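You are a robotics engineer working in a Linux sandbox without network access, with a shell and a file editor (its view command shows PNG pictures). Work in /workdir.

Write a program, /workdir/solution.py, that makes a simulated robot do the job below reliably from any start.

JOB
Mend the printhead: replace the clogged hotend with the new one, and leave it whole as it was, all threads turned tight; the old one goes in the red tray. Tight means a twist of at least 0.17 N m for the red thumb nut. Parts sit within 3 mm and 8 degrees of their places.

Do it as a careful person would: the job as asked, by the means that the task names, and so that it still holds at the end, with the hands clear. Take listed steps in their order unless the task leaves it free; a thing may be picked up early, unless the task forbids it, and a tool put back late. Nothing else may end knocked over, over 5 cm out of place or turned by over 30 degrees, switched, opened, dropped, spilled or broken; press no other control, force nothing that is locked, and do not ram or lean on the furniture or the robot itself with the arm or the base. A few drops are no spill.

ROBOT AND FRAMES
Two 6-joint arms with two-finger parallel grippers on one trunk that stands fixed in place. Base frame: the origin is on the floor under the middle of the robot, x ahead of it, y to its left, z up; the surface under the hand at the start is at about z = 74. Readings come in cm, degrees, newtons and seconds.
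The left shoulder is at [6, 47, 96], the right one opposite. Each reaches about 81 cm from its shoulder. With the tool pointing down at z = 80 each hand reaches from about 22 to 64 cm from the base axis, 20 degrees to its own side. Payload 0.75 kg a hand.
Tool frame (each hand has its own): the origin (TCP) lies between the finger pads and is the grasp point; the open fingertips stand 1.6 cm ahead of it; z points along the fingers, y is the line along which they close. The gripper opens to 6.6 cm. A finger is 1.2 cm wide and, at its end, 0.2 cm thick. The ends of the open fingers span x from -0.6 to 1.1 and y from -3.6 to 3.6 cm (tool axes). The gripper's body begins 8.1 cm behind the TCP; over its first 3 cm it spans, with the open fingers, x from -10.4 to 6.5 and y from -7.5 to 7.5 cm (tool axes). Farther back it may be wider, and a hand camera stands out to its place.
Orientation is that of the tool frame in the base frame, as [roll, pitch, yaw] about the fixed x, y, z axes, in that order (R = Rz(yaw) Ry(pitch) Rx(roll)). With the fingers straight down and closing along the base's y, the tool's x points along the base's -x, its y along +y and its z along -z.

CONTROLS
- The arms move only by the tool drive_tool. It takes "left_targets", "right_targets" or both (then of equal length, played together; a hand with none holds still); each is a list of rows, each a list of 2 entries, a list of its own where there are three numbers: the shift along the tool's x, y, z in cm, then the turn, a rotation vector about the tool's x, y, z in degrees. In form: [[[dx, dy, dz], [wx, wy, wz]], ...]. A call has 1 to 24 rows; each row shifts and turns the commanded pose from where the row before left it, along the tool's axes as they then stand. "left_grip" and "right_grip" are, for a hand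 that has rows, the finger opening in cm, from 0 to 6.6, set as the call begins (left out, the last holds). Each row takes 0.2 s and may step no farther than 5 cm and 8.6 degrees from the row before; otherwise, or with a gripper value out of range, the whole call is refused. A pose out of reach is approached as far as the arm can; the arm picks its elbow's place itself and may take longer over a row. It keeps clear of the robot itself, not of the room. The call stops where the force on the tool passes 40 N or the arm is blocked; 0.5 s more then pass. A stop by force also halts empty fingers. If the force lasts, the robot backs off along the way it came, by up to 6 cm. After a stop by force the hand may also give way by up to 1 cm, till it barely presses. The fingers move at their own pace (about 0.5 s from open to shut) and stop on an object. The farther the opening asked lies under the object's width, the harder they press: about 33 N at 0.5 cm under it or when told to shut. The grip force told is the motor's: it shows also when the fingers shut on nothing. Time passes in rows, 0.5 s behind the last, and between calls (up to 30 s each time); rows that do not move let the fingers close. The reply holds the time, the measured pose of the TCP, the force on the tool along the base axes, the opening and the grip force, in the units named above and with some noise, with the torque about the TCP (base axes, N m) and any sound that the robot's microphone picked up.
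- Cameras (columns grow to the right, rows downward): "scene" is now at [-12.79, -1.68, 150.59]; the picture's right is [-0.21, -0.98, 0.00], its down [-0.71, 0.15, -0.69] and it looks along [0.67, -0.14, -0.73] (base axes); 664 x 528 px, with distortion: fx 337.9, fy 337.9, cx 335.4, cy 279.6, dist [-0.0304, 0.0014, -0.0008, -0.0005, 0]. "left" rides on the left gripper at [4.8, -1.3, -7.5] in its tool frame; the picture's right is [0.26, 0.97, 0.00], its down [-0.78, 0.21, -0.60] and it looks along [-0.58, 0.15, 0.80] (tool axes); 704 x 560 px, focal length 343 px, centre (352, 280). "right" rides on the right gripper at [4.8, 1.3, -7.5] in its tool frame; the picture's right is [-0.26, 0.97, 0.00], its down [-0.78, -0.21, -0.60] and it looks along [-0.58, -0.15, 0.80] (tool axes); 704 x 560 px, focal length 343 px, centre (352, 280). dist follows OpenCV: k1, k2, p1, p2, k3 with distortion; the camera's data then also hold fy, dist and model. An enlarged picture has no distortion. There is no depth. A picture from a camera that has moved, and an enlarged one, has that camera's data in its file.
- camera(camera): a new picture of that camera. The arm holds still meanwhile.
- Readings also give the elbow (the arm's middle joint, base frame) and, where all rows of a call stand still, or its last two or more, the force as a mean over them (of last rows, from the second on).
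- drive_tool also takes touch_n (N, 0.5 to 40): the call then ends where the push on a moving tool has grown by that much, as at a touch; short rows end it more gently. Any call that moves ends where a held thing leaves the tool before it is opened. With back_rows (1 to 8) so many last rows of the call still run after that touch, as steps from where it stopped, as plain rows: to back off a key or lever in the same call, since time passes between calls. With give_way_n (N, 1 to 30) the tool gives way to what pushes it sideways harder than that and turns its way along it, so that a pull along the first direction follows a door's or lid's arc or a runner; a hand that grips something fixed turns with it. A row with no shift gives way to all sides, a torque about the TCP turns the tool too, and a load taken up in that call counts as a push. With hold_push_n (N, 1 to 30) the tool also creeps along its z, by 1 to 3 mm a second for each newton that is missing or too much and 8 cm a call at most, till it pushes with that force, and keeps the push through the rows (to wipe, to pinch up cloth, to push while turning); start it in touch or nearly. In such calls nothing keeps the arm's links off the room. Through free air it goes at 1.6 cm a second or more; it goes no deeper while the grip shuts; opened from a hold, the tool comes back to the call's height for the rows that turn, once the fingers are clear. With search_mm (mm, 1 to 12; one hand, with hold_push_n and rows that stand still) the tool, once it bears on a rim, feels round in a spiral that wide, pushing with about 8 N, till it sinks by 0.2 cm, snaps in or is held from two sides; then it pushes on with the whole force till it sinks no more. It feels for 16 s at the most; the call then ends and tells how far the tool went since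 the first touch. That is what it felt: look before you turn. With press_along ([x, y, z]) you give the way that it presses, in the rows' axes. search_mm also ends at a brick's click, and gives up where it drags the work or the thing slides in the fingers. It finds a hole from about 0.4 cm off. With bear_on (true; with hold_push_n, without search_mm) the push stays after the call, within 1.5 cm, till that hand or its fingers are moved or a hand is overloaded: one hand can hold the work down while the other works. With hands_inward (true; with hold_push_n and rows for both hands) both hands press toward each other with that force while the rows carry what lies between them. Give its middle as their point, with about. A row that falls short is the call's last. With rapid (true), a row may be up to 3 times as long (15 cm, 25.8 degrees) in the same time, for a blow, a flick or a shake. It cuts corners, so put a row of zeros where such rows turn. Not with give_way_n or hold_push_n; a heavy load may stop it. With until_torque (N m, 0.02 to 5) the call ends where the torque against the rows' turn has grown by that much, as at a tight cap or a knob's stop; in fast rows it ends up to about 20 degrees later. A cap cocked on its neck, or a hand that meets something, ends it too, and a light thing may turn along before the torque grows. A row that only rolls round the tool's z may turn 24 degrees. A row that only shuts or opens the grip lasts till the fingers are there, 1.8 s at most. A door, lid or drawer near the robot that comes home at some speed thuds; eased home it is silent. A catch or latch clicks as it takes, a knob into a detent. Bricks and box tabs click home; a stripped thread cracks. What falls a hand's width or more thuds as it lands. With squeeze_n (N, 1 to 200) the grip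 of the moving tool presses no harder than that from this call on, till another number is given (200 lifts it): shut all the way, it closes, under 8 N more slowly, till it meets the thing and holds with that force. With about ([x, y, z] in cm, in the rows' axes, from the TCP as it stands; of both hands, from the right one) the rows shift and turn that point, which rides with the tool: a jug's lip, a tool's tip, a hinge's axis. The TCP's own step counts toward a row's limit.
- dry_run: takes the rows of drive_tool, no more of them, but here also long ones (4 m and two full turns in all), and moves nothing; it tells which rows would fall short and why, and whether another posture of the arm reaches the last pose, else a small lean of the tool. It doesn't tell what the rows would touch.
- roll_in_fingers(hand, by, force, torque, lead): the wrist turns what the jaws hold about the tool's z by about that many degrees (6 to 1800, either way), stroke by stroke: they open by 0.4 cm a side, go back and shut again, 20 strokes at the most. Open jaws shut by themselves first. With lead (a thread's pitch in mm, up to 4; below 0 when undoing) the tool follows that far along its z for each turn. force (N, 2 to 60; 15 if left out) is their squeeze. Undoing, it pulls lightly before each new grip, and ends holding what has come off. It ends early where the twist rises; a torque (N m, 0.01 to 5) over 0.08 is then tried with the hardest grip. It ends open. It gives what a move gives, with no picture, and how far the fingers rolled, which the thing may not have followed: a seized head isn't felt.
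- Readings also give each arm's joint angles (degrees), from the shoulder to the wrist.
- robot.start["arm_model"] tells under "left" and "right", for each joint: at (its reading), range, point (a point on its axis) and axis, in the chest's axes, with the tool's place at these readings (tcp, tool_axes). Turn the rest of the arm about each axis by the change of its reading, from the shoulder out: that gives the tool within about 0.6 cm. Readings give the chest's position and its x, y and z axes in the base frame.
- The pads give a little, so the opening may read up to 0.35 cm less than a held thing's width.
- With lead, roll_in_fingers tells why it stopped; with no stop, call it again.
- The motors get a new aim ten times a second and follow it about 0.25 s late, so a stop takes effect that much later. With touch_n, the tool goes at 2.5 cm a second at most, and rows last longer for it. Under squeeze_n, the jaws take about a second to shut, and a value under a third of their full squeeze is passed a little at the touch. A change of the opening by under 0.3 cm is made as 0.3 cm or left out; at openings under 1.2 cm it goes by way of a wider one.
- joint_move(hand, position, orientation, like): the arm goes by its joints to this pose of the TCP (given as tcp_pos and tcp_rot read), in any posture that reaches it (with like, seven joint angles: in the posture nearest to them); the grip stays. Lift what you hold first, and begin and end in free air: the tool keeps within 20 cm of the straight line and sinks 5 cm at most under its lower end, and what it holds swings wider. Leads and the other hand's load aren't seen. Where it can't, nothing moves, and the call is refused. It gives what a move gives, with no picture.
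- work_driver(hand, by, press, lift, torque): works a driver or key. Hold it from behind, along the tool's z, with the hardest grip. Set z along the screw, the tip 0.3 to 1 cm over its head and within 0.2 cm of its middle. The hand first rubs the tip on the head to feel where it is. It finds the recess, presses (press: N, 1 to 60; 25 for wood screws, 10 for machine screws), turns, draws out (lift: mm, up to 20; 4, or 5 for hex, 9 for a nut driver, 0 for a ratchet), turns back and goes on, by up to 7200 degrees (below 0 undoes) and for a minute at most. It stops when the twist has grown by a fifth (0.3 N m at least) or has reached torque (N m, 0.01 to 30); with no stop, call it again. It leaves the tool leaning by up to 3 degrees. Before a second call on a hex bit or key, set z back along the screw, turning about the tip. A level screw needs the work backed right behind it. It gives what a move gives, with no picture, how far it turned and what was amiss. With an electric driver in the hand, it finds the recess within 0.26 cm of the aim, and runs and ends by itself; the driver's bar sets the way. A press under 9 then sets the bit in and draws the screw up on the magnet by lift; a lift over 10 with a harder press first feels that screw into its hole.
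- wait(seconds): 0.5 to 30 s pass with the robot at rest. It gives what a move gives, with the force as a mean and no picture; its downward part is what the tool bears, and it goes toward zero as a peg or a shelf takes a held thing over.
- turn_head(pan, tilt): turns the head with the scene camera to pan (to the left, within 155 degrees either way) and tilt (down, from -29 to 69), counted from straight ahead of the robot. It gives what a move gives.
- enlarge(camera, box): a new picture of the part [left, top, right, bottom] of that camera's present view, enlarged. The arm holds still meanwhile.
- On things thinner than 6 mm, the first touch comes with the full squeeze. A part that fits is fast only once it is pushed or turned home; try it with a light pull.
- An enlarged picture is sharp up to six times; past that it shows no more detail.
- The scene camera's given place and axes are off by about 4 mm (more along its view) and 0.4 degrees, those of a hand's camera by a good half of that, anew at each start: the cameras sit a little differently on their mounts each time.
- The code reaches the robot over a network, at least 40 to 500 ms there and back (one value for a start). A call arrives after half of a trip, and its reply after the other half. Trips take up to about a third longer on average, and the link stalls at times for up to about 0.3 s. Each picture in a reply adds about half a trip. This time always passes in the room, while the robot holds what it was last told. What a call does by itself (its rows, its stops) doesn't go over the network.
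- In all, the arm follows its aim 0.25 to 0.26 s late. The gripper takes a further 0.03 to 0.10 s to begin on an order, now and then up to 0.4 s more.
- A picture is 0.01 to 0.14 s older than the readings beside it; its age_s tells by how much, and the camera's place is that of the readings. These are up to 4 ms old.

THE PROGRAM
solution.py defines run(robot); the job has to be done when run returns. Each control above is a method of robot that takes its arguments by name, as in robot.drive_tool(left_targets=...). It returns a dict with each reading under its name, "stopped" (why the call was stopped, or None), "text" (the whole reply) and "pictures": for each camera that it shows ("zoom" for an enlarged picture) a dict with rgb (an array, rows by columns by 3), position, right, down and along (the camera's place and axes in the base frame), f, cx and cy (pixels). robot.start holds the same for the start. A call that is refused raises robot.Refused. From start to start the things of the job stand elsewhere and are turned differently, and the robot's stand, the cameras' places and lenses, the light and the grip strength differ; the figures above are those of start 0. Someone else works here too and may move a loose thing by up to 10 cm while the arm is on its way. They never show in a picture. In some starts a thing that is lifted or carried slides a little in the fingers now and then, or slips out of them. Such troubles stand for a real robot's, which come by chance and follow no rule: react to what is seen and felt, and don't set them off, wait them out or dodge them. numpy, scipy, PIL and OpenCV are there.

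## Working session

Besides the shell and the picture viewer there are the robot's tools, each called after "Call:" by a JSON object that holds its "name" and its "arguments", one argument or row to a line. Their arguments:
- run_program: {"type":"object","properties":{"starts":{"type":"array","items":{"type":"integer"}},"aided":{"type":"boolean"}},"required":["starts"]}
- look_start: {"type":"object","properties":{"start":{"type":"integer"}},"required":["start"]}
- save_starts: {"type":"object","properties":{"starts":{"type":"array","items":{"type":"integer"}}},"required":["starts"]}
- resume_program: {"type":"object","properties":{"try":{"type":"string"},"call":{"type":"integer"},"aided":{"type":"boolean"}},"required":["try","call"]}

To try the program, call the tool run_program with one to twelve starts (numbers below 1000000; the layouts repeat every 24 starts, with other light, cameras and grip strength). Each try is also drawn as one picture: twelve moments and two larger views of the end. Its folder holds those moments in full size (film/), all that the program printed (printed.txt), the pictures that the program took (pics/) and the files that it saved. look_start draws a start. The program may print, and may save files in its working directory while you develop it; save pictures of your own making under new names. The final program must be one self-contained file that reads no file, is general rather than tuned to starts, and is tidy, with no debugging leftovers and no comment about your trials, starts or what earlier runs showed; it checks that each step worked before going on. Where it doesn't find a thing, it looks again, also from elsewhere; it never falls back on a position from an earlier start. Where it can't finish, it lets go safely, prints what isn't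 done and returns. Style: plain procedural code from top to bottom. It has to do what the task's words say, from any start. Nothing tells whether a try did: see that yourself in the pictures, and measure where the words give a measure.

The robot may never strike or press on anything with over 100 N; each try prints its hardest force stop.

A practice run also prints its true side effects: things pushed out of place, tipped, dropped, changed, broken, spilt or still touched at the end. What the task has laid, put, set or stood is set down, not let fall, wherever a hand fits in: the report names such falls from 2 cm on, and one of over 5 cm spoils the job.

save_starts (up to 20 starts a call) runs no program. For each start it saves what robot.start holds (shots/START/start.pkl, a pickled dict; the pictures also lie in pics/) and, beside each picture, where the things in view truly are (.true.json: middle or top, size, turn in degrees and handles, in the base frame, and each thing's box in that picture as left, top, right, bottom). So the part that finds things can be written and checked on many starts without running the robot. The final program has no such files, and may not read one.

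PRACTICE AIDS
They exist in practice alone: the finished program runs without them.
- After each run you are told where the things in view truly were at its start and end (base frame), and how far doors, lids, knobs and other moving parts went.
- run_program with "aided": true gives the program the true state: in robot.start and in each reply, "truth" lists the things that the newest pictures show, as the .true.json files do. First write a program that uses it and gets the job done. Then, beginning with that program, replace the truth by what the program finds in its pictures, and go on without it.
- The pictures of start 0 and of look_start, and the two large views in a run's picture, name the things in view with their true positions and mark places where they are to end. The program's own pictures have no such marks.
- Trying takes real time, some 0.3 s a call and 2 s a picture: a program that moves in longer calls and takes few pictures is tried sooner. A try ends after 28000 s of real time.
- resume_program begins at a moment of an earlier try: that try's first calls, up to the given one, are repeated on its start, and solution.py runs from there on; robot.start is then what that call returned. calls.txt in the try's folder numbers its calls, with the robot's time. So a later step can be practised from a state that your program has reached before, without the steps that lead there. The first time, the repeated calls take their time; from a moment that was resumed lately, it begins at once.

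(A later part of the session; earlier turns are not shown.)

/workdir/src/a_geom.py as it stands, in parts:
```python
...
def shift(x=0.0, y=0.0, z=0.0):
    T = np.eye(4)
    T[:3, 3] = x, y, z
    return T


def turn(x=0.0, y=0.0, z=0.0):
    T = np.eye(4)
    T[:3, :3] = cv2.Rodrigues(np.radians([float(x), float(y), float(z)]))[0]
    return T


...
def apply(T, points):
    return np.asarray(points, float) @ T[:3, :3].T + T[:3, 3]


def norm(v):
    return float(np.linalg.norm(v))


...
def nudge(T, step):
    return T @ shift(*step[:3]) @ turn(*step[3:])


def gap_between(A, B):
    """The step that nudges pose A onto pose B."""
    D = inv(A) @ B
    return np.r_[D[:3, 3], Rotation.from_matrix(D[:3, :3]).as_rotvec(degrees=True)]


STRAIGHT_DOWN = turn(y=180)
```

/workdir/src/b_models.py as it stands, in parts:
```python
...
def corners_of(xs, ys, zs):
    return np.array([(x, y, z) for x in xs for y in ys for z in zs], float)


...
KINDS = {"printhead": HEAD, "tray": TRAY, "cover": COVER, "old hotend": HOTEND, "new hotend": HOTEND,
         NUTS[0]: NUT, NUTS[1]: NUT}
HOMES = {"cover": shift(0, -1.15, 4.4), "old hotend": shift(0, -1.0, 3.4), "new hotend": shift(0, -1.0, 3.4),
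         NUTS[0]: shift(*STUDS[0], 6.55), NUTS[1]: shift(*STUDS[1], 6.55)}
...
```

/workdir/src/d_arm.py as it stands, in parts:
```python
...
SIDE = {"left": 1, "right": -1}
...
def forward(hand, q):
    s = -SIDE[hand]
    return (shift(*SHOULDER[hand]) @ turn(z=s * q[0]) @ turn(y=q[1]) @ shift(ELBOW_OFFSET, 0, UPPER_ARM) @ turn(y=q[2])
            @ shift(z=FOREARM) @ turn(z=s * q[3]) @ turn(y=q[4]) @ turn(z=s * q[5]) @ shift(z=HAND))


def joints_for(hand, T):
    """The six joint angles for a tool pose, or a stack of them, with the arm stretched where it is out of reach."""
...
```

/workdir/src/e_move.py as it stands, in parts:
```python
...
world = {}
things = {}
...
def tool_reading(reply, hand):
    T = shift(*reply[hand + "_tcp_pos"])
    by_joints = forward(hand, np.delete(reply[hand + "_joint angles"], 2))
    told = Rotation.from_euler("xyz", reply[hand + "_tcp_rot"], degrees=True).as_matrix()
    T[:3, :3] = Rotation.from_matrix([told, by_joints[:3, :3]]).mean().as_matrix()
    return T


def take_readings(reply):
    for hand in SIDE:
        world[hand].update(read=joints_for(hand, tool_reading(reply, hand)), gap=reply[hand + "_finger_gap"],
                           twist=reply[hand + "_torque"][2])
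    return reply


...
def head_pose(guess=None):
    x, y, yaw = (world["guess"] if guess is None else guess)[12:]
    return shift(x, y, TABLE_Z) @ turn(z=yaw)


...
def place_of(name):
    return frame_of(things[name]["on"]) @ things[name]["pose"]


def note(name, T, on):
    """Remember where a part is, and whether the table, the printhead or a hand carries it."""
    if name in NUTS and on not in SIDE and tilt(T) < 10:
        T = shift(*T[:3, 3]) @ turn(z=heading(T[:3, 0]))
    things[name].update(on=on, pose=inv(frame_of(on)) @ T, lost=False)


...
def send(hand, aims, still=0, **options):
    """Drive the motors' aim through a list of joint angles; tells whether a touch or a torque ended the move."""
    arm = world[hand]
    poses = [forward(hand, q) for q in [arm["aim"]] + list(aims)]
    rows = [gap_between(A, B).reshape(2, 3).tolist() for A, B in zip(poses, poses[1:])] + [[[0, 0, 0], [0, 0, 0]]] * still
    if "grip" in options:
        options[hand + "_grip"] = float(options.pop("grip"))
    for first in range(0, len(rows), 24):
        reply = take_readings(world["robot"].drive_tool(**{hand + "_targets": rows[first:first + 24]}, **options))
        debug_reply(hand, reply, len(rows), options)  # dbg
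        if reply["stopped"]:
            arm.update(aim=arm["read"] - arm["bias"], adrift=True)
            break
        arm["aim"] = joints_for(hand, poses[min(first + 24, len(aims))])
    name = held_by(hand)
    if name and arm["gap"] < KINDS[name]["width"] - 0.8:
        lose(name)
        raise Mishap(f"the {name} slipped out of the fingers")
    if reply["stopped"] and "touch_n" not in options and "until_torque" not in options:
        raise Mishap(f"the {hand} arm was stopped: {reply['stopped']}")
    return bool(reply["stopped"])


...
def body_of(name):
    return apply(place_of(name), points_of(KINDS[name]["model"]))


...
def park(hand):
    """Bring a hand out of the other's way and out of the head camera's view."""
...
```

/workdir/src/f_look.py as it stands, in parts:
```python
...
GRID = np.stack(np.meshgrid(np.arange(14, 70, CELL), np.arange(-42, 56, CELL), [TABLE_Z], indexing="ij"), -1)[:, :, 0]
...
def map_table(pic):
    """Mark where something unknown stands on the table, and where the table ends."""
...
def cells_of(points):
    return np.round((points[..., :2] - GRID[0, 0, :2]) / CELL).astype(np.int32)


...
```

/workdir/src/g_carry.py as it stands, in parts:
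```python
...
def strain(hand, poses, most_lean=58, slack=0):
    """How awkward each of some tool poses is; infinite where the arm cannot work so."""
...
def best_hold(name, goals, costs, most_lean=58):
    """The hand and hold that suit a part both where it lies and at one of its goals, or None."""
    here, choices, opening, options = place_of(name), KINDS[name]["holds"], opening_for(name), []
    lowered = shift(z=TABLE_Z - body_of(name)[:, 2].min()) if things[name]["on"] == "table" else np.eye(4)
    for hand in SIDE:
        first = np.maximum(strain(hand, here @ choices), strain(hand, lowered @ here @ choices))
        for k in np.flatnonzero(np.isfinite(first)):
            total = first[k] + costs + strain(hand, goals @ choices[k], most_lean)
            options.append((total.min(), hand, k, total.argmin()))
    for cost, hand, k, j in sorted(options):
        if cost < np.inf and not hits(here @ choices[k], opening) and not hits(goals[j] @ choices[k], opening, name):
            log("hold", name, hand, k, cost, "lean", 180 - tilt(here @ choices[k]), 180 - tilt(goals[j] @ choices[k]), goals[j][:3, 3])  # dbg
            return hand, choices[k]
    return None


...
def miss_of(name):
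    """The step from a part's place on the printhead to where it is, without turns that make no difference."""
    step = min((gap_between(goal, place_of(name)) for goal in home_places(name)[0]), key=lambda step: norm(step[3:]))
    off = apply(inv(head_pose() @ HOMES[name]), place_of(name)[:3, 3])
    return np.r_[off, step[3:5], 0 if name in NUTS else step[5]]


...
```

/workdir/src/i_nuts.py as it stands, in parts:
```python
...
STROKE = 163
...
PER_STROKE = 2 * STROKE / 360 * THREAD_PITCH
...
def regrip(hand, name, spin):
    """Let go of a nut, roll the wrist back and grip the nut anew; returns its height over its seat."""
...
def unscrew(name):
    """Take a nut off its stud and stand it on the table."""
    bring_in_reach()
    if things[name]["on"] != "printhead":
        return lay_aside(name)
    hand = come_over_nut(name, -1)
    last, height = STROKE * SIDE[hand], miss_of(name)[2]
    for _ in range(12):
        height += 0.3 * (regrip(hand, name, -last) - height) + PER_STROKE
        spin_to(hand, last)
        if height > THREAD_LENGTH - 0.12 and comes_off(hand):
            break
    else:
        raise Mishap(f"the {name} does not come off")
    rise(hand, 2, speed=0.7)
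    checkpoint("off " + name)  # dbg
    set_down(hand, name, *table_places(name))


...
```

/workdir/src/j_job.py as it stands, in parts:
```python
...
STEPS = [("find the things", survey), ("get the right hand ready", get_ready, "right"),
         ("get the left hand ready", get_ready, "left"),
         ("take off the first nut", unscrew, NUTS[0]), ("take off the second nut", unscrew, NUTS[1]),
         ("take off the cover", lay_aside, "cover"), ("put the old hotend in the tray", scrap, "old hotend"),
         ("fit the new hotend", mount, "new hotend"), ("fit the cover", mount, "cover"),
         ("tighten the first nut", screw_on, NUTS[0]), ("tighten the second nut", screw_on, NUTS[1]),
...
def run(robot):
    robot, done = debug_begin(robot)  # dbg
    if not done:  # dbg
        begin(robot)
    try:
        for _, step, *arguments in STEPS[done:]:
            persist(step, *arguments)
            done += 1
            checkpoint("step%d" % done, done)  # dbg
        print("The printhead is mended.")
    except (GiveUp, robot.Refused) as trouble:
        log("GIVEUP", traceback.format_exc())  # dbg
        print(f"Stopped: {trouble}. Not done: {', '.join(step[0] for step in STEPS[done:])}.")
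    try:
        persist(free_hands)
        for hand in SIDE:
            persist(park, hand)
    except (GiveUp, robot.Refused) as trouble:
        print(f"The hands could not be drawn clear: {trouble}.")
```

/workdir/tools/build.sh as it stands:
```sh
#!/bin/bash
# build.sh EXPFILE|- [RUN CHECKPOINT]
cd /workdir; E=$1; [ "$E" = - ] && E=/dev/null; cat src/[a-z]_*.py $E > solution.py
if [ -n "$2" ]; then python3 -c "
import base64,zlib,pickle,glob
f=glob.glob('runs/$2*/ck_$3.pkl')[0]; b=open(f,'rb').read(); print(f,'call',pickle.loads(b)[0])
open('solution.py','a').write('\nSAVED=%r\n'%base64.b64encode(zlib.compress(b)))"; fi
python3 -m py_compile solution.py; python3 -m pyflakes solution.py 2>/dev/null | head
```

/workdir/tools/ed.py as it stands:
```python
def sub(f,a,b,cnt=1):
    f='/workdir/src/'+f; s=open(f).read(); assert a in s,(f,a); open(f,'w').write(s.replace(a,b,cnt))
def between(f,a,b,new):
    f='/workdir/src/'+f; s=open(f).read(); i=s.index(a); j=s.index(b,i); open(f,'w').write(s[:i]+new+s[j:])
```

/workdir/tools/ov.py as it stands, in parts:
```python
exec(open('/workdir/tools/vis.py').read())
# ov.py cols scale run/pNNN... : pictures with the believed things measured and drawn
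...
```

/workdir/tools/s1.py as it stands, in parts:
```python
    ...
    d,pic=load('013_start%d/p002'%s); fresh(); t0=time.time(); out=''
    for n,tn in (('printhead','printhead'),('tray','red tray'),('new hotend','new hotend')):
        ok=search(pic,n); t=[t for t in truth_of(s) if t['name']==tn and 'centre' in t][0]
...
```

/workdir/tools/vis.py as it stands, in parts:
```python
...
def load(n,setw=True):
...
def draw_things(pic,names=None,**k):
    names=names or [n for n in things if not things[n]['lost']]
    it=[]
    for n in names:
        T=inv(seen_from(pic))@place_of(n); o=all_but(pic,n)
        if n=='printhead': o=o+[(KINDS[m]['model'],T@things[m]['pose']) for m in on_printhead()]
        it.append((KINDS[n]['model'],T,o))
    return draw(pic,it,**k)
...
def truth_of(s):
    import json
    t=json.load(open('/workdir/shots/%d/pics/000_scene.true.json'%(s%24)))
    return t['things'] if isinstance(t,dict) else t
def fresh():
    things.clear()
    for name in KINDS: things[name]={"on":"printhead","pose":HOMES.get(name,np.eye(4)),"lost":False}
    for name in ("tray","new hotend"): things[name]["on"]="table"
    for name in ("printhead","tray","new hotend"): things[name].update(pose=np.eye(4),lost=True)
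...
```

```bash
cd /workdir && python3 - <<'EOF'
exec(open('/workdir/tools/vis.py').read())
for t in truth_of(0): print(t)
EOF
cat > tools/mock.py <<'EOF'
# kinematic dry run of the planner on the layouts (no vision, no physics)
exec(open('/workdir/tools/vis.py').read())
import time,os
V=os.environ.get('V')
_log=log
def log(*a):
    if a[0] in ('hold','drag','MISHAP','GIVEUP','short','refused') or V=='2': _log('   ',*a)
def debug_reply(*a): pass
def debug_move(*a): pass
def checkpoint(*a): pass
def debug_begin(r): return r,0
class R:
    class Refused(Exception): pass
    def __init__(s):
        s.T={h:shift(30,15*SIDE[h],104)@STRAIGHT_DOWN for h in SIDE}; s.gap={h:6.6 for h in SIDE}; s.t=0; s.n=0
        s.start=dict(s.reply(),pictures={h:{} for h in SIDE})
    def reply(s):
        r={'stopped':None}
        for h in SIDE:
            r[h+'_tcp_pos']=s.T[h][:3,3]; r[h+'_tcp_rot']=Rotation.from_matrix(s.T[h][:3,:3]).as_euler('xyz',degrees=True)
            r[h+'_joint angles']=np.insert(joints_for(h,s.T[h]),2,0); r[h+'_finger_gap']=s.gap[h]; r[h+'_torque']=[0,0,0]
        return r
    def drive_tool(s,**k):
        s.n+=1
        for h in SIDE:
            if h+'_targets' in k:
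                rows=k[h+'_targets']; s.t+=0.7+0.2*len(rows)
                for a,w in rows:
                    if norm(a)>5 or (norm(w)>8.6 and (norm(w)>24 or norm(w[:2])>1e-3 or norm(a)>1e-3)): log('refused',a,w); raise s.Refused('row')
                    s.T[h]=nudge(s.T[h],np.r_[a,w]); q=joints_for(h,s.T[h])
                    if norm(gap_between(forward(h,q),s.T[h])[:3])>0.05 or q[1]>70 or abs(q[3])>175 or not -105<q[4]<126 or abs(q[5])>175: log('short',h,q,s.T[h][:3,3])
                if h+'_grip' in k: s.gap[h]=k[h+'_grip']
        return s.reply()
def close_on(hand,name,width=None):
    world['robot'].gap[hand]=world[hand]['gap']=width or KINDS[name]['width']
def see(hand,*names):
    for n in names: things[n]['rough']=False
def look(*a): return None
def measure(*a): return True
def calibrate_mount(h): return True
def comes_off(hand): return DIR[0]
def turn_till_tight(*a): return True
DIR=[True]
_start=start_nut
def start_nut(name):
    DIR[0]=False; h=_start(name); note(name,head_pose()@HOMES[name],h); return h
def survey():
    for h in SIDE: park(h)
    tr={t['name']:t for t in truth_of(S) if 'centre' in t}
    world['guess'][12:]=*tr['printhead']['centre'][:2],tr['printhead']['yaw']; things['printhead']['lost']=False
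    note('tray',shift(*tr['red tray']['centre'][:2],74)@turn(z=tr['red tray']['yaw']),'table')
    note('new hotend',shift(*tr['new hotend']['centre'])@turn(z=tr['new hotend']['yaw']),'table')
    f=glob.glob('/workdir/runs/013_start%d/p002.pkl'%S)
    if f: map_table(load(f[0],False)[1])
    else:
        c=np.zeros(GRID.shape[:2],np.uint8); b=tr['spares board']
        cv2.fillConvexPoly(c,cv2.convexHull(cells_of(apply(shift(*b['centre'])@turn(z=b['yaw']),corners_of((-b['size'][0]/2,b['size'][0]/2),(-b['size'][1]/2,b['size'][1]/2),[0])))[:,::-1].copy()),1)
        c[GRID[...,0]<head_pose()[0,3]-18]=1; c[GRID[...,0]<24]=1
        world['clutter']=c>0
STEPS[0]=(STEPS[0][0],survey)
PLAY=PLAY*0
for S in [int(a) for a in sys.argv[1:]] or range(24):
    t0=time.time(); DIR[0]=True; r=R(); print('layout',S); run(r); print('   sim %.0f s, %d calls, cpu %.1f'%(r.t,r.n,time.time()-t0), 'left over',world['dragged'][:2,3])
EOF
python3 tools/mock.py 0 1 2>&1 | cut -c1-200
```

```text
{'name': 'printhead', 'centre': [53.2, 10.1, 77.1], 'size': [13.0, 11.6, 6.2], 'yaw': -52.0, 'tilt': 0, 'foot_top_z': [74.0, 80.2], 'box': [220, 281, 281, 329]}
{'name': 'new hotend', 'centre': [48.5, 25.2, 75.7], 'size': [2.2, 6.1, 2.2], 'yaw': -143.0, 'tilt': 0, 'foot_top_z': [74.6, 76.8], 'box': [184, 314, 205, 332]}
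{'name': 'fan cover', 'centre': [53.1, 10.0, 78.1], 'size': [8.2, 5.1, 4.6], 'yaw': -52.0, 'tilt': 0, 'foot_top_z': [75.8, 80.4], 'box': [232, 282, 259, 307]}
{'name': 'red thumb nut', 'centre': [52.4, 13.4, 80.6], 'size': [2.4, 2.4, 2.3], 'yaw': -52.0, 'tilt': 0, 'foot_top_z': [79.4, 81.7], 'box': [229, 288, 239, 298]}
{'name': 'red thumb nut', 'centre': [56.2, 8.5, 80.6], 'size': [2.4, 2.4, 2.3], 'yaw': -52.0, 'tilt': 0, 'foot_top_z': [79.4, 81.7], 'box': [247, 275, 256, 285]}
{'name': 'clogged hotend', 'centre': [52.4, 9.5, 77.4], 'size': [2.2, 6.1, 2.2], 'yaw': -52.0, 'tilt': 0, 'foot_top_z': [76.3, 78.5], 'box': [250, 298, 260, 307]}
{'name': 'red tray', 'top': [40.4, -12.3, 74.4], 'size': [12.8, 9.8], 'yaw': -59.0}
{'name': 'red tray', 'centre': [40.4, -12.3, 75.2], 'size': [14.0, 11.0, 2.5], 'yaw': -59.0, 'tilt': 0, 'foot_top_z': [74.0, 76.5], 'box': [304, 298, 367, 353]}
{'name': 'spares board', 'centre': [43.9, 37.8, 75.1], 'size': [30.0, 19.0, 2.2], 'yaw': -78.0, 'tilt': 0, 'foot_top_z': [74.0, 76.2], 'box': [79, 303, 209, 403]}
layout 0
    drag left 3.00 lean 8.00 by [-9.  1.  0.] clear 2.80 1.75 4.73
Trying again: the first nut does not come off.
    MISHAP the first nut does not come off Traceback (most recent call last):
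  File "/workdir/src/j_job.py", line 41, in persist
    return step(*arguments)
  File "/workdir/src/i_nuts.py", line 76, in unscrew
    raise Mishap(f"the {name} does not come off")
Mishap: the first nut does not come off

Trying again: the first nut does not come off.
    MISHAP the first nut does not come off Traceback (most recent call last):
  File "/workdir/src/j_job.py", line 41, in persist
    return step(*arguments)
  File "/workdir/src/i_nuts.py", line 76, in unscrew
    raise Mishap(f"the {name} does not come off")
Mishap: the first nut does not come off

Trying again: the first nut does not come off.
    MISHAP the first nut does not come off Traceback (most recent call last):
  File "/workdir/src/j_job.py", line 41, in persist
    return step(*arguments)
  File "/workdir/src/i_nuts.py", line 76, in unscrew
    raise Mishap(f"the {name} does not come off")
Mishap: the first nut does not come off

Trying again: the first nut does not come off.
    MISHAP the first nut does not come off Traceback (most recent call last):
  File "/workdir/src/j_job.py", line 41, in persist
    return step(*arguments)
  File "/workdir/src/i_nuts.py", line 76, in unscrew
    raise Mishap(f"the {name} does not come off")
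Mishap: the first nut does not come off

Trying again: the first nut does not come off.
    MISHAP the first nut does not come off Traceback (most recent call last):
  File "/workdir/src/j_job.py", line 41, in persist
    return step(*arguments)
  File "/workdir/src/i_nuts.py", line 76, in unscrew
    raise Mishap(f"the {name} does not come off")
Mishap: the first nut does not come off

Trying again: the first nut does not come off.
    MISHAP the first nut does not come off Traceback (most recent call last):
  File "/workdir/src/j_job.py", line 41, in persist
    return step(*arguments)
  File "/workdir/src/i_nuts.py", line 76, in unscrew
    raise Mishap(f"the {name} does not come off")
Mishap: the first nut does not come off

    GIVEUP Traceback (most recent call last):
  File "/workdir/src/j_job.py", line 63, in run
    persist(step, *arguments)
    ~~~~~~~^^^^^^^^^^^^^^^^^^
  File "/workdir/src/j_job.py", line 45, in persist
    raise GiveUp("it went wrong too often")
GiveUp: it went wrong too often

Stopped: it went wrong too often. Not done: take off the first nut, take off the second nut, take off the cover, put the old hotend in the tray, fit the new hotend, fit the cover, tighten the first nu
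   sim 657 s, 269 calls, cpu 1.4 left over [-6.33 -6.48]
layout 1
Trying again: the first nut does not come off.
    MISHAP the first nut does not come off Traceback (most recent call last):
  File "/workdir/src/j_job.py", line 41, in persist
    return step(*arguments)
  File "/workdir/src/i_nuts.py", line 76, in unscrew
    raise Mishap(f"the {name} does not come off")
Mishap: the first nut does not come off

Trying again: the first nut does not come off.
    MISHAP the first nut does not come off Traceback (most recent call last):
  File "/workdir/src/j_job.py", line 41, in persist
    return step(*arguments)
  File "/workdir/src/i_nuts.py", line 76, in unscrew
    raise Mishap(f"the {name} does not come off")
Mishap: the first nut does not come off

Trying again: the first nut does not come off.
    MISHAP the first nut does not come off Traceback (most recent call last):
  File "/workdir/src/j_job.py", line 41, in persist
    return step(*arguments)
  File "/workdir/src/i_nuts.py", line 76, in unscrew
    raise Mishap(f"the {name} does not come off")
Mishap: the first nut does not come off

Trying again: the first nut does not come off.
    MISHAP the first nut does not come off Traceback (most recent call last):
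  File "/workdir/src/j_job.py", line 41, in persist
    return step(*arguments)
  File "/workdir/src/i_nuts.py", line 76, in unscrew
    raise Mishap(f"the {name} does not come off")
Mishap: the first nut does not come off

Trying again: the first nut does not come off.
    MISHAP the first nut does not come off Traceback (most recent call last):
  File "/workdir/src/j_job.py", line 41, in persist
    return step(*arguments)
  File "/workdir/src/i_nuts.py", line 76, in unscrew
    raise Mishap(f"the {name} does not come off")
Mishap: the first nut does not come off

Trying again: the first nut does not come off.
    MISHAP the first nut does not come off Traceback (most recent call last):
  File "/workdir/src/j_job.py", line 41, in persist
    return step(*arguments)
  File "/workdir/src/i_nuts.py", line 76, in unscrew
    raise Mishap(f"the {name} does not come off")
Mishap: the first nut does not come off

    GIVEUP Traceback (most recent call last):
  File "/workdir/src/j_job.py", line 63, in run
    persist(step, *arguments)
    ~~~~~~~^^^^^^^^^^^^^^^^^^
  File "/workdir/src/j_job.py", line 45, in persist
    raise GiveUp("it went wrong too often")
GiveUp: it went wrong too often

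Stopped: it went wrong too often. Not done: take off the first nut, take off the second nut, take off the cover, put the old hotend in the tray, fit the new hotend, fit the cover, tighten the first nu
   sim 640 s, 259 calls, cpu 1.2 left over [0. 0.]
```

```bash
cd /workdir && python3 - <<'EOF'
exec(open('/workdir/tools/ed.py').read())
sub('i_nuts.py','''    last, height = STROKE * SIDE[hand], miss_of(name)[2]
    for _ in range(12):
        height += 0.3 * (regrip(hand, name, -last) - height) + PER_STROKE''','''    last, height = STROKE * SIDE[hand], 0.0
    for _ in range(12):
        height = max(height, regrip(hand, name, -last) - 0.08) + PER_STROKE''')
s=open('/workdir/tools/mock.py').read()
s=s.replace("    if a[0] in ('hold','drag','MISHAP','GIVEUP','short','refused') or V=='2': _log('   ',*a)","    if a[0] in ('drag','short','refused') or (V and a[0]=='hold') or V=='2': _log('   ',*a)\n    if a[0]=='hold': HOLDS.append('%s:%s%.0f/%.0f'%(a[1][:3],a[2][0],a[6],a[7]))")
s=s.replace("class R:","HOLDS=[]\nclass R:").replace("world['dragged'][:2,3])","world['dragged'][:2,3],*HOLDS); HOLDS.clear()").replace("print('layout',S); run(r)","print('layout',S,end=' '); run(r)")
open('/workdir/tools/mock.py','w').write(s)
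EOF
python3 tools/mock.py 2>&1 | grep -v "is mended" | cut -c1-200 | head -90
```

```text
layout 0     drag left 3.00 lean 8.00 by [-9.  1.  0.] clear 2.80 1.75 4.73
Trying again: the new hotend does not go into its place.
Stopped: no hand can take the new hotend to its place. Not done: fit the new hotend, fit the cover, tighten the first nut, tighten the second nut, put the printhead back.
   sim 307 s, 155 calls, cpu 9.4 left over [-6.33 -6.48] cov:l0/0 old:r32/32 new:l0/0
layout 1 Trying again: the new hotend does not go into its place.
Stopped: no hand can take the new hotend to its place. Not done: fit the new hotend, fit the cover, tighten the first nut, tighten the second nut, put the printhead back.
   sim 279 s, 143 calls, cpu 9.2 left over [0. 0.] cov:r8/8 old:r8/8 new:l0/0
layout 2     drag left 3.00 lean 0.00 by [-4.  3.  0.] clear 5.19 3.50 2.66
Stopped: no hand can take the old hotend to its place. Not done: put the old hotend in the tray, fit the new hotend, fit the cover, tighten the first nut, tighten the second nut, put the printhead bac
   sim 230 s, 116 calls, cpu 14.5 left over [-2.26 -4.46] cov:l0/0 old:l0/0
layout 3 Trying again: the new hotend does not go into its place.
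Stopped: no hand can take the new hotend to its place. Not done: fit the new hotend, fit the cover, tighten the first nut, tighten the second nut, put the printhead back.
   sim 302 s, 159 calls, cpu 11.0 left over [0. 0.] cov:l0/0 old:l12/12 old:r0/0 new:l0/0
layout 4     drag right 3.00 lean 0.00 by [-3. -1.  0.] clear 3.25 3.25 1.71
Trying again: the new hotend does not go into its place.
Stopped: no hand can take the new hotend to its place. Not done: fit the new hotend, fit the cover, tighten the first nut, tighten the second nut, put the printhead back.
   sim 311 s, 156 calls, cpu 9.5 left over [-1.56 -2.75] cov:r0/0 old:r0/0 new:l9/9
layout 5     drag left 3.00 lean 0.00 by [-5.  1.  0.] clear 2.75 2.00 2.65
Stopped: no hand can take the old hotend to its place. Not done: put the old hotend in the tray, fit the new hotend, fit the cover, tighten the first nut, tighten the second nut, put the printhead bac
   sim 229 s, 115 calls, cpu 13.7 left over [ 0.68 -5.05] cov:l0/0 old:l8/8
layout 6     drag left 3.00 lean 0.00 by [-1.  4.  0.] clear 6.44 2.70 2.13
Stopped: no hand can take the old hotend to its place. Not done: put the old hotend in the tray, fit the new hotend, fit the cover, tighten the first nut, tighten the second nut, put the printhead bac
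   sim 228 s, 116 calls, cpu 13.9 left over [-3.46 -2.25] cov:l0/0 old:l0/0
layout 7 Trying again: the new hotend does not go into its place.
Stopped: no hand can take the new hotend to its place. Not done: fit the new hotend, fit the cover, tighten the first nut, tighten the second nut, put the printhead back.
   sim 281 s, 143 calls, cpu 9.6 left over [0. 0.] cov:l0/0 old:l12/12 new:l0/0
layout 8 Trying again: the new hotend does not go into its place.
Stopped: no hand can take the new hotend to its place. Not done: fit the new hotend, fit the cover, tighten the first nut, tighten the second nut, put the printhead back.
   sim 287 s, 143 calls, cpu 8.6 left over [0. 0.] cov:l0/0 old:r0/0 new:l0/0
layout 9     drag left 3.00 lean 0.00 by [-2.  1.  0.] clear 2.00 2.00 1.22
Stopped: no hand can take the old hotend to its place. Not done: put the old hotend in the tray, fit the new hotend, fit the cover, tighten the first nut, tighten the second nut, put the printhead bac
   sim 229 s, 117 calls, cpu 14.5 left over [ 0.17 -2.23] cov:l0/0 old:l8/8
layout 10     drag left 3.00 lean 0.00 by [-3.  3.  0.] clear 6.84 4.30 2.16
Stopped: no hand can take the old hotend to its place. Not done: put the old hotend in the tray, fit the new hotend, fit the cover, tighten the first nut, tighten the second nut, put the printhead bac
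   sim 229 s, 116 calls, cpu 13.8 left over [-2.94 -3.05] cov:l0/0 old:l8/8
layout 11 Trying again: the new hotend does not go into its place.
Stopped: no hand can take the new hotend to its place. Not done: fit the new hotend, fit the cover, tighten the first nut, tighten the second nut, put the printhead back.
   sim 284 s, 144 calls, cpu 9.3 left over [0. 0.] cov:l8/8 old:r26/26 new:l0/0
layout 12 Stopped: no hand can take the old hotend to its place. Not done: put the old hotend in the tray, fit the new hotend, fit the cover, tighten the first nut, tighten the second nut, put the pri
   sim 218 s, 107 calls, cpu 12.4 left over [0. 0.] cov:l0/0 old:l12/12
layout 13 Trying again: the new hotend does not go into its place.
Stopped: no hand can take the new hotend to its place. Not done: fit the new hotend, fit the cover, tighten the first nut, tighten the second nut, put the printhead back.
   sim 294 s, 146 calls, cpu 9.8 left over [0. 0.] cov:l0/0 old:r0/0 new:l0/0
layout 14     drag right 3.00 lean 0.00 by [-2. -3.  0.] clear 5.45 4.95 1.85
Trying again: the new hotend does not go into its place.
Stopped: no hand can take the new hotend to its place. Not done: fit the new hotend, fit the cover, tighten the first nut, tighten the second nut, put the printhead back.
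   sim 296 s, 151 calls, cpu 9.5 left over [3.58 0.46] cov:r0/0 old:r0/0 new:l8/8
layout 15 Trying again: the new hotend does not go into its place.
Stopped: no hand can take the new hotend to its place. Not done: fit the new hotend, fit the cover, tighten the first nut, tighten the second nut, put the printhead back.
   sim 280 s, 142 calls, cpu 9.7 left over [0. 0.] cov:r0/0 old:r0/0 new:l0/0
layout 16     drag left 3.00 lean 0.00 by [-2.  1.  0.] clear 3.25 2.25 1.12
Trying again: the new hotend does not go into its place.
Stopped: no hand can take the new hotend to its place. Not done: fit the new hotend, fit the cover, tighten the first nut, tighten the second nut, put the printhead back.
   sim 300 s, 154 calls, cpu 9.5 left over [-1.73 -1.42] cov:l0/0 old:r18/18 new:l0/0
layout 17     drag right 3.00 lean 0.00 by [-2.  0.  0.] clear 4.64 4.64 1.11
Trying again: the new hotend does not go into its place.
Stopped: no hand can take the new hotend to its place. Not done: fit the new hotend, fit the cover, tighten the first nut, tighten the second nut, put the printhead back.
   sim 305 s, 155 calls, cpu 9.3 left over [-0.58 -1.91] cov:r0/0 old:r0/0 new:l0/0
layout 18     drag left 3.00 lean 0.00 by [-3.  3.  0.] clear 1.85 1.85 2.14
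Trying again: the new hotend does not go into its place.
Stopped: no hand can take the new hotend to its place. Not done: fit the new hotend, fit the cover, tighten the first nut, tighten the second nut, put the printhead back.
   sim 291 s, 151 calls, cpu 9.1 left over [-3.59 -2.25] cov:l0/0 old:l24/24 new:l0/0
layout 19     drag left 3.00 lean 0.00 by [-2.  2.  0.] clear 4.55 2.10 1.46
Stopped: no hand can take the old hotend to its place. Not done: put the old hotend in the tray, fit the new hotend, fit the cover, tighten the first nut, tighten the second nut, put the printhead bac
   sim 229 s, 117 calls, cpu 13.1 left over [-1.77 -2.21] cov:l8/8 old:l8/8
layout 20 Stopped: no hand can take the old hotend to its place. Not done: put the old hotend in the tray, fit the new hotend, fit the cover, tighten the first nut, tighten the second nut, put the pri
   sim 216 s, 107 calls, cpu 13.9 left over [0. 0.] cov:l0/0 old:l8/8
layout 21     drag left 3.47 lean 8.00 by [-6.  3.  0.] clear 4.30 1.50 3.57
Stopped: no hand can take the old hotend to its place. Not done: put the old hotend in the tray, fit the new hotend, fit the cover, tighten the first nut, tighten the second nut, put the printhead bac
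   sim 239 s, 118 calls, cpu 13.4 left over [-2.79 -6.1 ] cov:l0/0 old:l9/9
layout 22     drag right 3.00 lean 0.00 by [-4. -3.  0.] clear 1.80 1.80 2.66
Stopped: no hand can take the new hotend to its place. Not done: fit the new hotend, fit the cover, tighten the first nut, tighten the second nut, put the printhead back.
   sim 264 s, 135 calls, cpu 9.2 left over [ 1.37 -4.81] cov:r0/0 old:r0/0 new:l9/8
layout 23 Trying again: the new hotend does not go into its place.
Stopped: no hand can take the new hotend to its place. Not done: fit the new hotend, fit the cover, tighten the first nut, tighten the second nut, put the printhead back.
   sim 276 s, 142 calls, cpu 9.4 left over [0. 0.] cov:r0/0 old:r0/0 new:l0/0
```

```bash
cd /workdir && python3 - <<'EOF'
exec(open('/workdir/tools/ed.py').read())
sub('g_carry.py','''        first = np.maximum(strain(hand, here @ choices), strain(hand, lowered @ here @ choices))''','''        first = strain(hand, lowered @ here @ choices)''')
s=open('/workdir/tools/mock.py').read()
s=s.replace("    for n in names: things[n]['rough']=False","""    for n in names:
        things[n]['rough']=False
        if n in HOMES and norm(miss_of(n)[:2])<0.3 and -1<miss_of(n)[2]<0: note(n,shift(z=-miss_of(n)[2])@place_of(n),things[n]['on'])
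        if n in HOMES and things[n]['on']=='table' and body_of(n)[:,2].min()<74.1: note(n,shift(z=0.45)@place_of(n),'table')""")
open('/workdir/tools/mock.py','w').write(s)
EOF
python3 tools/mock.py 2>&1 | sed 's/The printhead is mended.//' | tr '\n' ' ' | sed 's/layout/\nlayout/g' | tr -s ' ' | cut -c1-330
```

```text
layout 0 drag left 3.00 lean 8.00 by [-9. 1. 0.] clear 2.80 1.75 4.73 drag left 3.00 lean 8.00 by [ 9. -1. 0.] clear 1.75 1.75 0.21 sim 388 s, 200 calls, cpu 1.5 left over [0. 0.] cov:l0/0 old:r32/32 new:l0/0 cov:l0/0 fir:l0/0 sec:l0/0 
layout 1 sim 346 s, 176 calls, cpu 1.2 left over [0. 0.] cov:r8/8 old:r8/8 new:l0/0 cov:r8/8 fir:l0/0 sec:l0/0 
layout 2 drag left 3.00 lean 0.00 by [-4. 3. 0.] clear 5.19 3.50 2.66 drag left 3.00 lean 0.00 by [ 4. -3. 0.] clear 3.50 3.50 0.16 sim 389 s, 211 calls, cpu 4.6 left over [0. 0.] cov:l0/0 old:l0/0 old:r0/0 new:l0/0 cov:l0/0 fir:l0/0 sec:l0/0 
layout 3 sim 357 s, 192 calls, cpu 4.3 left over [0. 0.] cov:l0/0 old:l12/12 old:r0/0 new:l0/0 cov:l0/0 fir:l0/0 sec:l0/0 
layout 4 drag right 3.00 lean 0.00 by [-3. -1. 0.] clear 3.25 3.25 1.71 drag right 3.00 lean 0.00 by [3. 1. 0.] clear 4.74 3.25 0.13 sim 397 s, 202 calls, cpu 1.5 left over [-0. 0.] cov:r0/0 old:r0/0 new:l9/9 cov:r0/0 fir:l0/0 sec:r0/0 
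layout 5 drag left 3.00 lean 0.00 by [-5. 1. 0.] clear 2.75 2.00 2.65 drag left 3.00 lean 0.00 by [ 5. -1. 0.] clear 2.15 2.00 0.10 sim 397 s, 212 calls, cpu 4.3 left over [0. 0.] cov:l0/0 old:l8/8 old:r9/9 new:l0/0 cov:l0/0 fir:l0/0 sec:l0/0 
layout 6 drag left 3.00 lean 0.00 by [-1. 4. 0.] clear 6.44 2.70 2.13 drag left 3.00 lean 0.00 by [ 1. -4. 0.] clear 2.70 2.70 0.07 sim 391 s, 213 calls, cpu 4.1 left over [0. 0.] cov:l0/0 old:l0/0 old:r0/0 new:l0/0 cov:l0/0 fir:l0/0 sec:l0/0 
layout 7 sim 339 s, 175 calls, cpu 1.2 left over [0. 0.] cov:l0/0 old:l12/12 new:l0/0 cov:l0/0 fir:l0/0 sec:l0/0 
layout 8 sim 354 s, 177 calls, cpu 1.3 left over [0. 0.] cov:l0/0 old:r0/0 new:l0/0 cov:l0/0 fir:l0/0 sec:r0/0 
layout 9 drag left 3.00 lean 0.00 by [-2. 1. 0.] clear 2.00 2.00 1.22 drag left 3.00 lean 0.00 by [ 2. -1. 0.] clear 3.20 2.00 0.10 sim 391 s, 212 calls, cpu 4.5 left over [0. 0.] cov:l0/0 old:l8/8 old:r8/8 new:l0/0 cov:l0/0 fir:l0/0 sec:l0/0 
layout 10 drag left 3.00 lean 0.00 by [-3. 3. 0.] clear 6.84 4.30 2.16 drag left 3.00 lean 0.00 by [ 3. -3. 0.] clear 4.30 4.30 0.04 sim 398 s, 213 calls, cpu 4.4 left over [0. 0.] cov:l0/0 old:l8/8 old:r0/0 new:l0/0 cov:l0/0 fir:l0/0 sec:l0/0 
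layout 11 sim 344 s, 177 calls, cpu 1.3 left over [0. 0.] cov:l8/8 old:r26/26 new:l0/0 cov:l8/8 fir:l0/0 sec:l0/0 
layout 12 sim 362 s, 192 calls, cpu 3.9 left over [0. 0.] cov:l0/0 old:l12/12 old:r8/8 new:l0/0 cov:l0/0 fir:l0/0 sec:l0/0 
layout 13 sim 360 s, 180 calls, cpu 1.3 left over [0. 0.] cov:l0/0 old:r0/0 new:l0/0 cov:l0/0 fir:l0/0 sec:r0/0 
layout 14 drag right 3.00 lean 0.00 by [-2. -3. 0.] clear 5.45 4.95 1.85 drag right 3.00 lean 0.00 by [2. 3. 0.] clear 4.95 4.95 0.04 sim 379 s, 196 calls, cpu 1.4 left over [-0. -0.] cov:r0/0 old:r0/0 new:l8/8 cov:r0/0 fir:r0/0 sec:r0/0 
layout 15 sim 350 s, 177 calls, cpu 1.3 left over [0. 0.] cov:r0/0 old:r0/0 new:l0/0 cov:r0/0 fir:l0/0 sec:l0/0 
layout 16 drag left 3.00 lean 0.00 by [-2. 1. 0.] clear 3.25 2.25 1.12 drag left 3.00 lean 0.00 by [ 2. -1. 0.] clear 2.25 2.25 0.00 sim 377 s, 199 calls, cpu 1.4 left over [0. 0.] cov:l0/0 old:r18/18 new:l0/0 cov:l0/0 fir:l0/0 sec:l0/0 
layout 17 drag right 3.00 lean 0.00 by [-2. 0. 0.] clear 4.64 4.64 1.11 drag right 3.00 lean 0.00 by [ 2. -0. 0.] clear 5.39 4.64 0.11 sim 394 s, 201 calls, cpu 1.4 left over [-0. 0.] cov:r0/0 old:r0/0 new:l0/0 cov:r0/0 fir:l0/0 sec:r0/0 
layout 18 drag left 3.00 lean 0.00 by [-3. 3. 0.] clear 1.85 1.85 2.14 drag left 3.00 lean 0.00 by [ 3. -3. 0.] clear 4.25 1.85 0.02 sim 369 s, 196 calls, cpu 1.3 left over [0. 0.] cov:l0/0 old:l24/24 new:l0/0 cov:l0/0 fir:l0/0 sec:l0/0 
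layout 19 drag left 3.00 lean 0.00 by [-2. 2. 0.] clear 4.55 2.10 1.46 drag left 3.00 lean 0.00 by [ 2.01 -1.99 0. ] clear 2.10 2.10 0.05 sim 389 s, 212 calls, cpu 4.2 left over [-0. 0.] cov:l8/8 old:l8/8 old:r0/0 new:l0/0 cov:l8/8 fir:l0/0 sec:l0/0 
layout 20 sim 364 s, 192 calls, cpu 4.5 left over [0. 0.] cov:l0/0 old:l8/8 old:r0/0 new:l0/0 cov:l0/0 fir:l0/0 sec:l0/0 
layout 21 drag left 3.47 lean 8.00 by [-6. 3. 0.] clear 4.30 1.50 3.57 drag left 3.47 lean 8.00 by [ 6. -3. 0.] clear 1.50 1.50 0.21 sim 403 s, 214 calls, cpu 4.4 left over [0. 0.] cov:l0/0 old:l9/9 old:r8/8 new:l0/0 cov:l0/0 fir:l0/0 sec:l0/0 
layout 22 drag right 3.00 lean 0.00 by [-4. -3. 0.] clear 1.80 1.80 2.66 drag right 3.00 lean 0.00 by [4. 3. 0.] clear 4.10 1.80 0.16 sim 394 s, 212 calls, cpu 2.9 left over [-0. 0.] cov:r0/0 old:r0/0 new:l9/8 new:l1/18 cov:r0/0 fir:r0/0 sec:r0/0 
layout 23 sim 352 s, 178 calls, cpu 1.2 left over [0. 0.] cov:r0/0 old:r0/0 new:l0/0 cov:r0/0 fir:l0/0 sec:r0/0 
```

```bash
cd /workdir && tools/build.sh -
```

```text
(no output)
```

Call:
{"name": "run_program", "arguments": {
  "starts": [0,8,3],
  "aided": true
}}

```text
start 0: the program ran to its end; ended at 791 s after 475 calls; force stops 0; side effects: none; picture: runs/019_start0/film.png
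truly, at the start (base frame, cm): printhead middle [53.2, 10.1, 77.1], turned -52.0 degrees; new hotend middle [48.5, 25.2, 75.7], turned -143.0 degrees; fan cover middle [53.1, 10.0, 78.1], turned -52.0 degrees; red thumb nut middle [52.4, 13.4, 80.6], turned -52.0 degrees; red thumb nut middle [56.2, 8.5, 80.6], turned -52.0 degrees; clogged hotend middle [52.4, 9.5, 77.4], turned -52.0 degrees; red tray top [40.4, -12.3, 74.4], turned -59.0 degrees; red tray middle [40.4, -12.3, 75.2], turned -59.0 degrees; spares board middle [43.9, 37.8, 75.1], turned -78.0 degrees
truly, at the end (base frame, cm): printhead middle [44.3, 12.7, 77.1], turned -50.0 degrees; new hotend middle [43.6, 12.0, 77.4], turned -48.0 degrees; fan cover middle [44.2, 12.6, 78.1], turned -50.0 degrees; red thumb nut middle [43.3, 16.0, 80.6], turned 49.0 degrees; red thumb nut middle [49.3, 2.4, 75.1], turned -116.0 degrees; clogged hotend middle [40.4, -12.0, 75.5], turned -29.0 degrees; red tray top [40.4, -12.3, 74.4], turned -59.0 degrees; spares board middle [43.9, 37.8, 75.1], turned -78.0 degrees; orange t-shirt middle [61.1, -47.2, 77.6], its own corners (two of the hem, then the upper outer ends) [[61.6, -55.1, 74.5], [60.7, -47.9, 74.5], [70.9, -42.2, 74.5], [53.4, -52.7, 74.5]], the middle of its top edge [63.4, -38.8, 74.9], 21% lying open; red tray middle [40.4, -12.3, 75.2], turned -59.0 degrees; laundry bin middle [62.0, -47.5, 78.2], turned 0.0 degrees
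Trying again: the second nut is not where it was.
Trying again: the old hotend cannot be put in place as it is held.
Trying again: the first nut slipped out of the fingers.
Stopped: no hand can take the first nut to its place. Not done: tighten the first nut, tighten the second nut, put the printhead back.

start 8: the program ran to its end; ended at 375 s after 265 calls; force stops 0; side effects: head hot end is still touched; picture: runs/019_start8/film.png
truly, at the start (base frame, cm): printhead middle [35.0, -2.0, 77.1], turned -66.0 degrees; new hotend middle [37.5, 22.5, 75.7], turned -29.0 degrees; fan cover middle [34.9, -2.1, 78.1], turned -66.0 degrees; red thumb nut middle [35.0, 1.4, 80.6], turned -66.0 degrees; red thumb nut middle [37.5, -4.3, 80.6], turned -66.0 degrees; clogged hotend middle [34.1, -2.4, 77.4], turned -66.0 degrees; red tray top [45.3, -22.8, 74.4], turned -105.0 degrees; red tray middle [45.3, -22.8, 75.2], turned -105.0 degrees; spares board middle [34.9, 26.9, 75.1], turned -95.0 degrees
truly, at the end (base frame, cm): printhead middle [34.7, -1.6, 77.1], turned -66.0 degrees; new hotend middle [33.7, 20.0, 78.5], turned -63.0 degrees; fan cover middle [52.8, 13.3, 76.3], turned -120.0 degrees; red thumb nut middle [44.0, 6.2, 75.1], turned -94.0 degrees; red thumb nut middle [48.2, -9.6, 75.1], turned -120.0 degrees; clogged hotend middle [45.5, -23.3, 75.5], turned -60.0 degrees; red tray top [45.3, -22.8, 74.4], turned -105.0 degrees; spares board middle [34.9, 26.9, 75.1], turned -95.0 degrees; red tray middle [45.3, -22.8, 75.2], turned -105.0 degrees; printhead leaflet middle [74.5, 7.6, 87.3], turned -88.0 degrees; orange t-shirt middle [61.1, -57.2, 77.6], its own corners (two of the hem, then the upper outer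 ends) [[61.6, -65.1, 74.5], [60.7, -57.9, 74.5], [70.9, -52.2, 74.5], [53.4, -62.7, 74.5]], the middle of its top edge [63.4, -48.8, 74.9], 21% lying open
Trying again: the new hotend slipped out of the fingers.
Stopped: row 6 steps farther than a row can; nothing moved. Not done: fit the new hotend, fit the cover, tighten the first nut, tighten the second nut, put the printhead back.
Trying again: the new hotend is not seen in the fingers.
Trying again: the new hotend is not seen in the fingers.
Trying again: the new hotend is not seen in the fingers.
Trying again: the new hotend is not seen in the fingers.
Trying again: the new hotend is not seen in the fingers.
Trying again: the new hotend is not seen in the fingers.
The hands could not be drawn clear: it went wrong too often.

start 3: the program ran to its end; ended at 422 s after 301 calls; force stops 0; side effects: none; picture: runs/019_start3/film.png
truly, at the start (base frame, cm): printhead middle [37.6, 6.3, 77.1], turned -123.0 degrees; new hotend middle [43.4, 37.4, 75.7], turned -107.0 degrees; fan cover middle [37.5, 6.4, 78.1], turned -123.0 degrees; red thumb nut middle [40.5, 8.1, 80.6], turned -123.0 degrees; red thumb nut middle [37.1, 2.9, 80.6], turned -123.0 degrees; clogged hotend middle [36.8, 6.8, 77.4], turned -123.0 degrees; red tray top [47.8, -14.5, 74.4], turned -101.0 degrees; spares board middle [43.4, 36.4, 75.1], turned -96.0 degrees; red tray middle [47.8, -14.5, 75.2], turned -101.0 degrees; printhead leaflet middle [73.0, 14.7, 87.3], turned -104.0 degrees
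truly, at the end (base frame, cm): printhead middle [37.3, 6.6, 77.1], turned -122.0 degrees; new hotend middle [36.5, 7.2, 77.4], turned -124.0 degrees; fan cover middle [23.2, 20.4, 76.3], turned -74.0 degrees; red thumb nut middle [48.1, 14.6, 75.1], turned -147.0 degrees; red thumb nut middle [30.3, -3.6, 75.1], turned 124.0 degrees; clogged hotend middle [47.9, -14.3, 75.5], turned 139.0 degrees; red tray top [47.8, -14.5, 74.4], turned -101.0 degrees; spares board middle [43.4, 36.4, 75.1], turned -96.0 degrees; orange t-shirt middle [61.1, -52.2, 77.6], its own corners (two of the hem, then the upper outer ends) [[61.5, -60.1, 74.5], [60.7, -52.9, 74.5], [70.9, -47.3, 74.5], [53.4, -57.7, 74.5]], the middle of its top edge [63.3, -43.8, 74.9], 21% lying open; red tray middle [47.8, -14.5, 75.2], turned -101.0 degrees; laundry bin middle [62.0, -52.5, 78.2], turned 0.0 degrees
Trying again: the cover is not where it was.
Trying again: the cover is not where it was.
Trying again: the cover is not where it was.
Trying again: the cover is not where it was.
Trying again: the cover is not where it was.
Trying again: the cover is not where it was.
Stopped: it went wrong too often. Not done: fit the cover, tighten the first nut, tighten the second nut, put the printhead back.
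```

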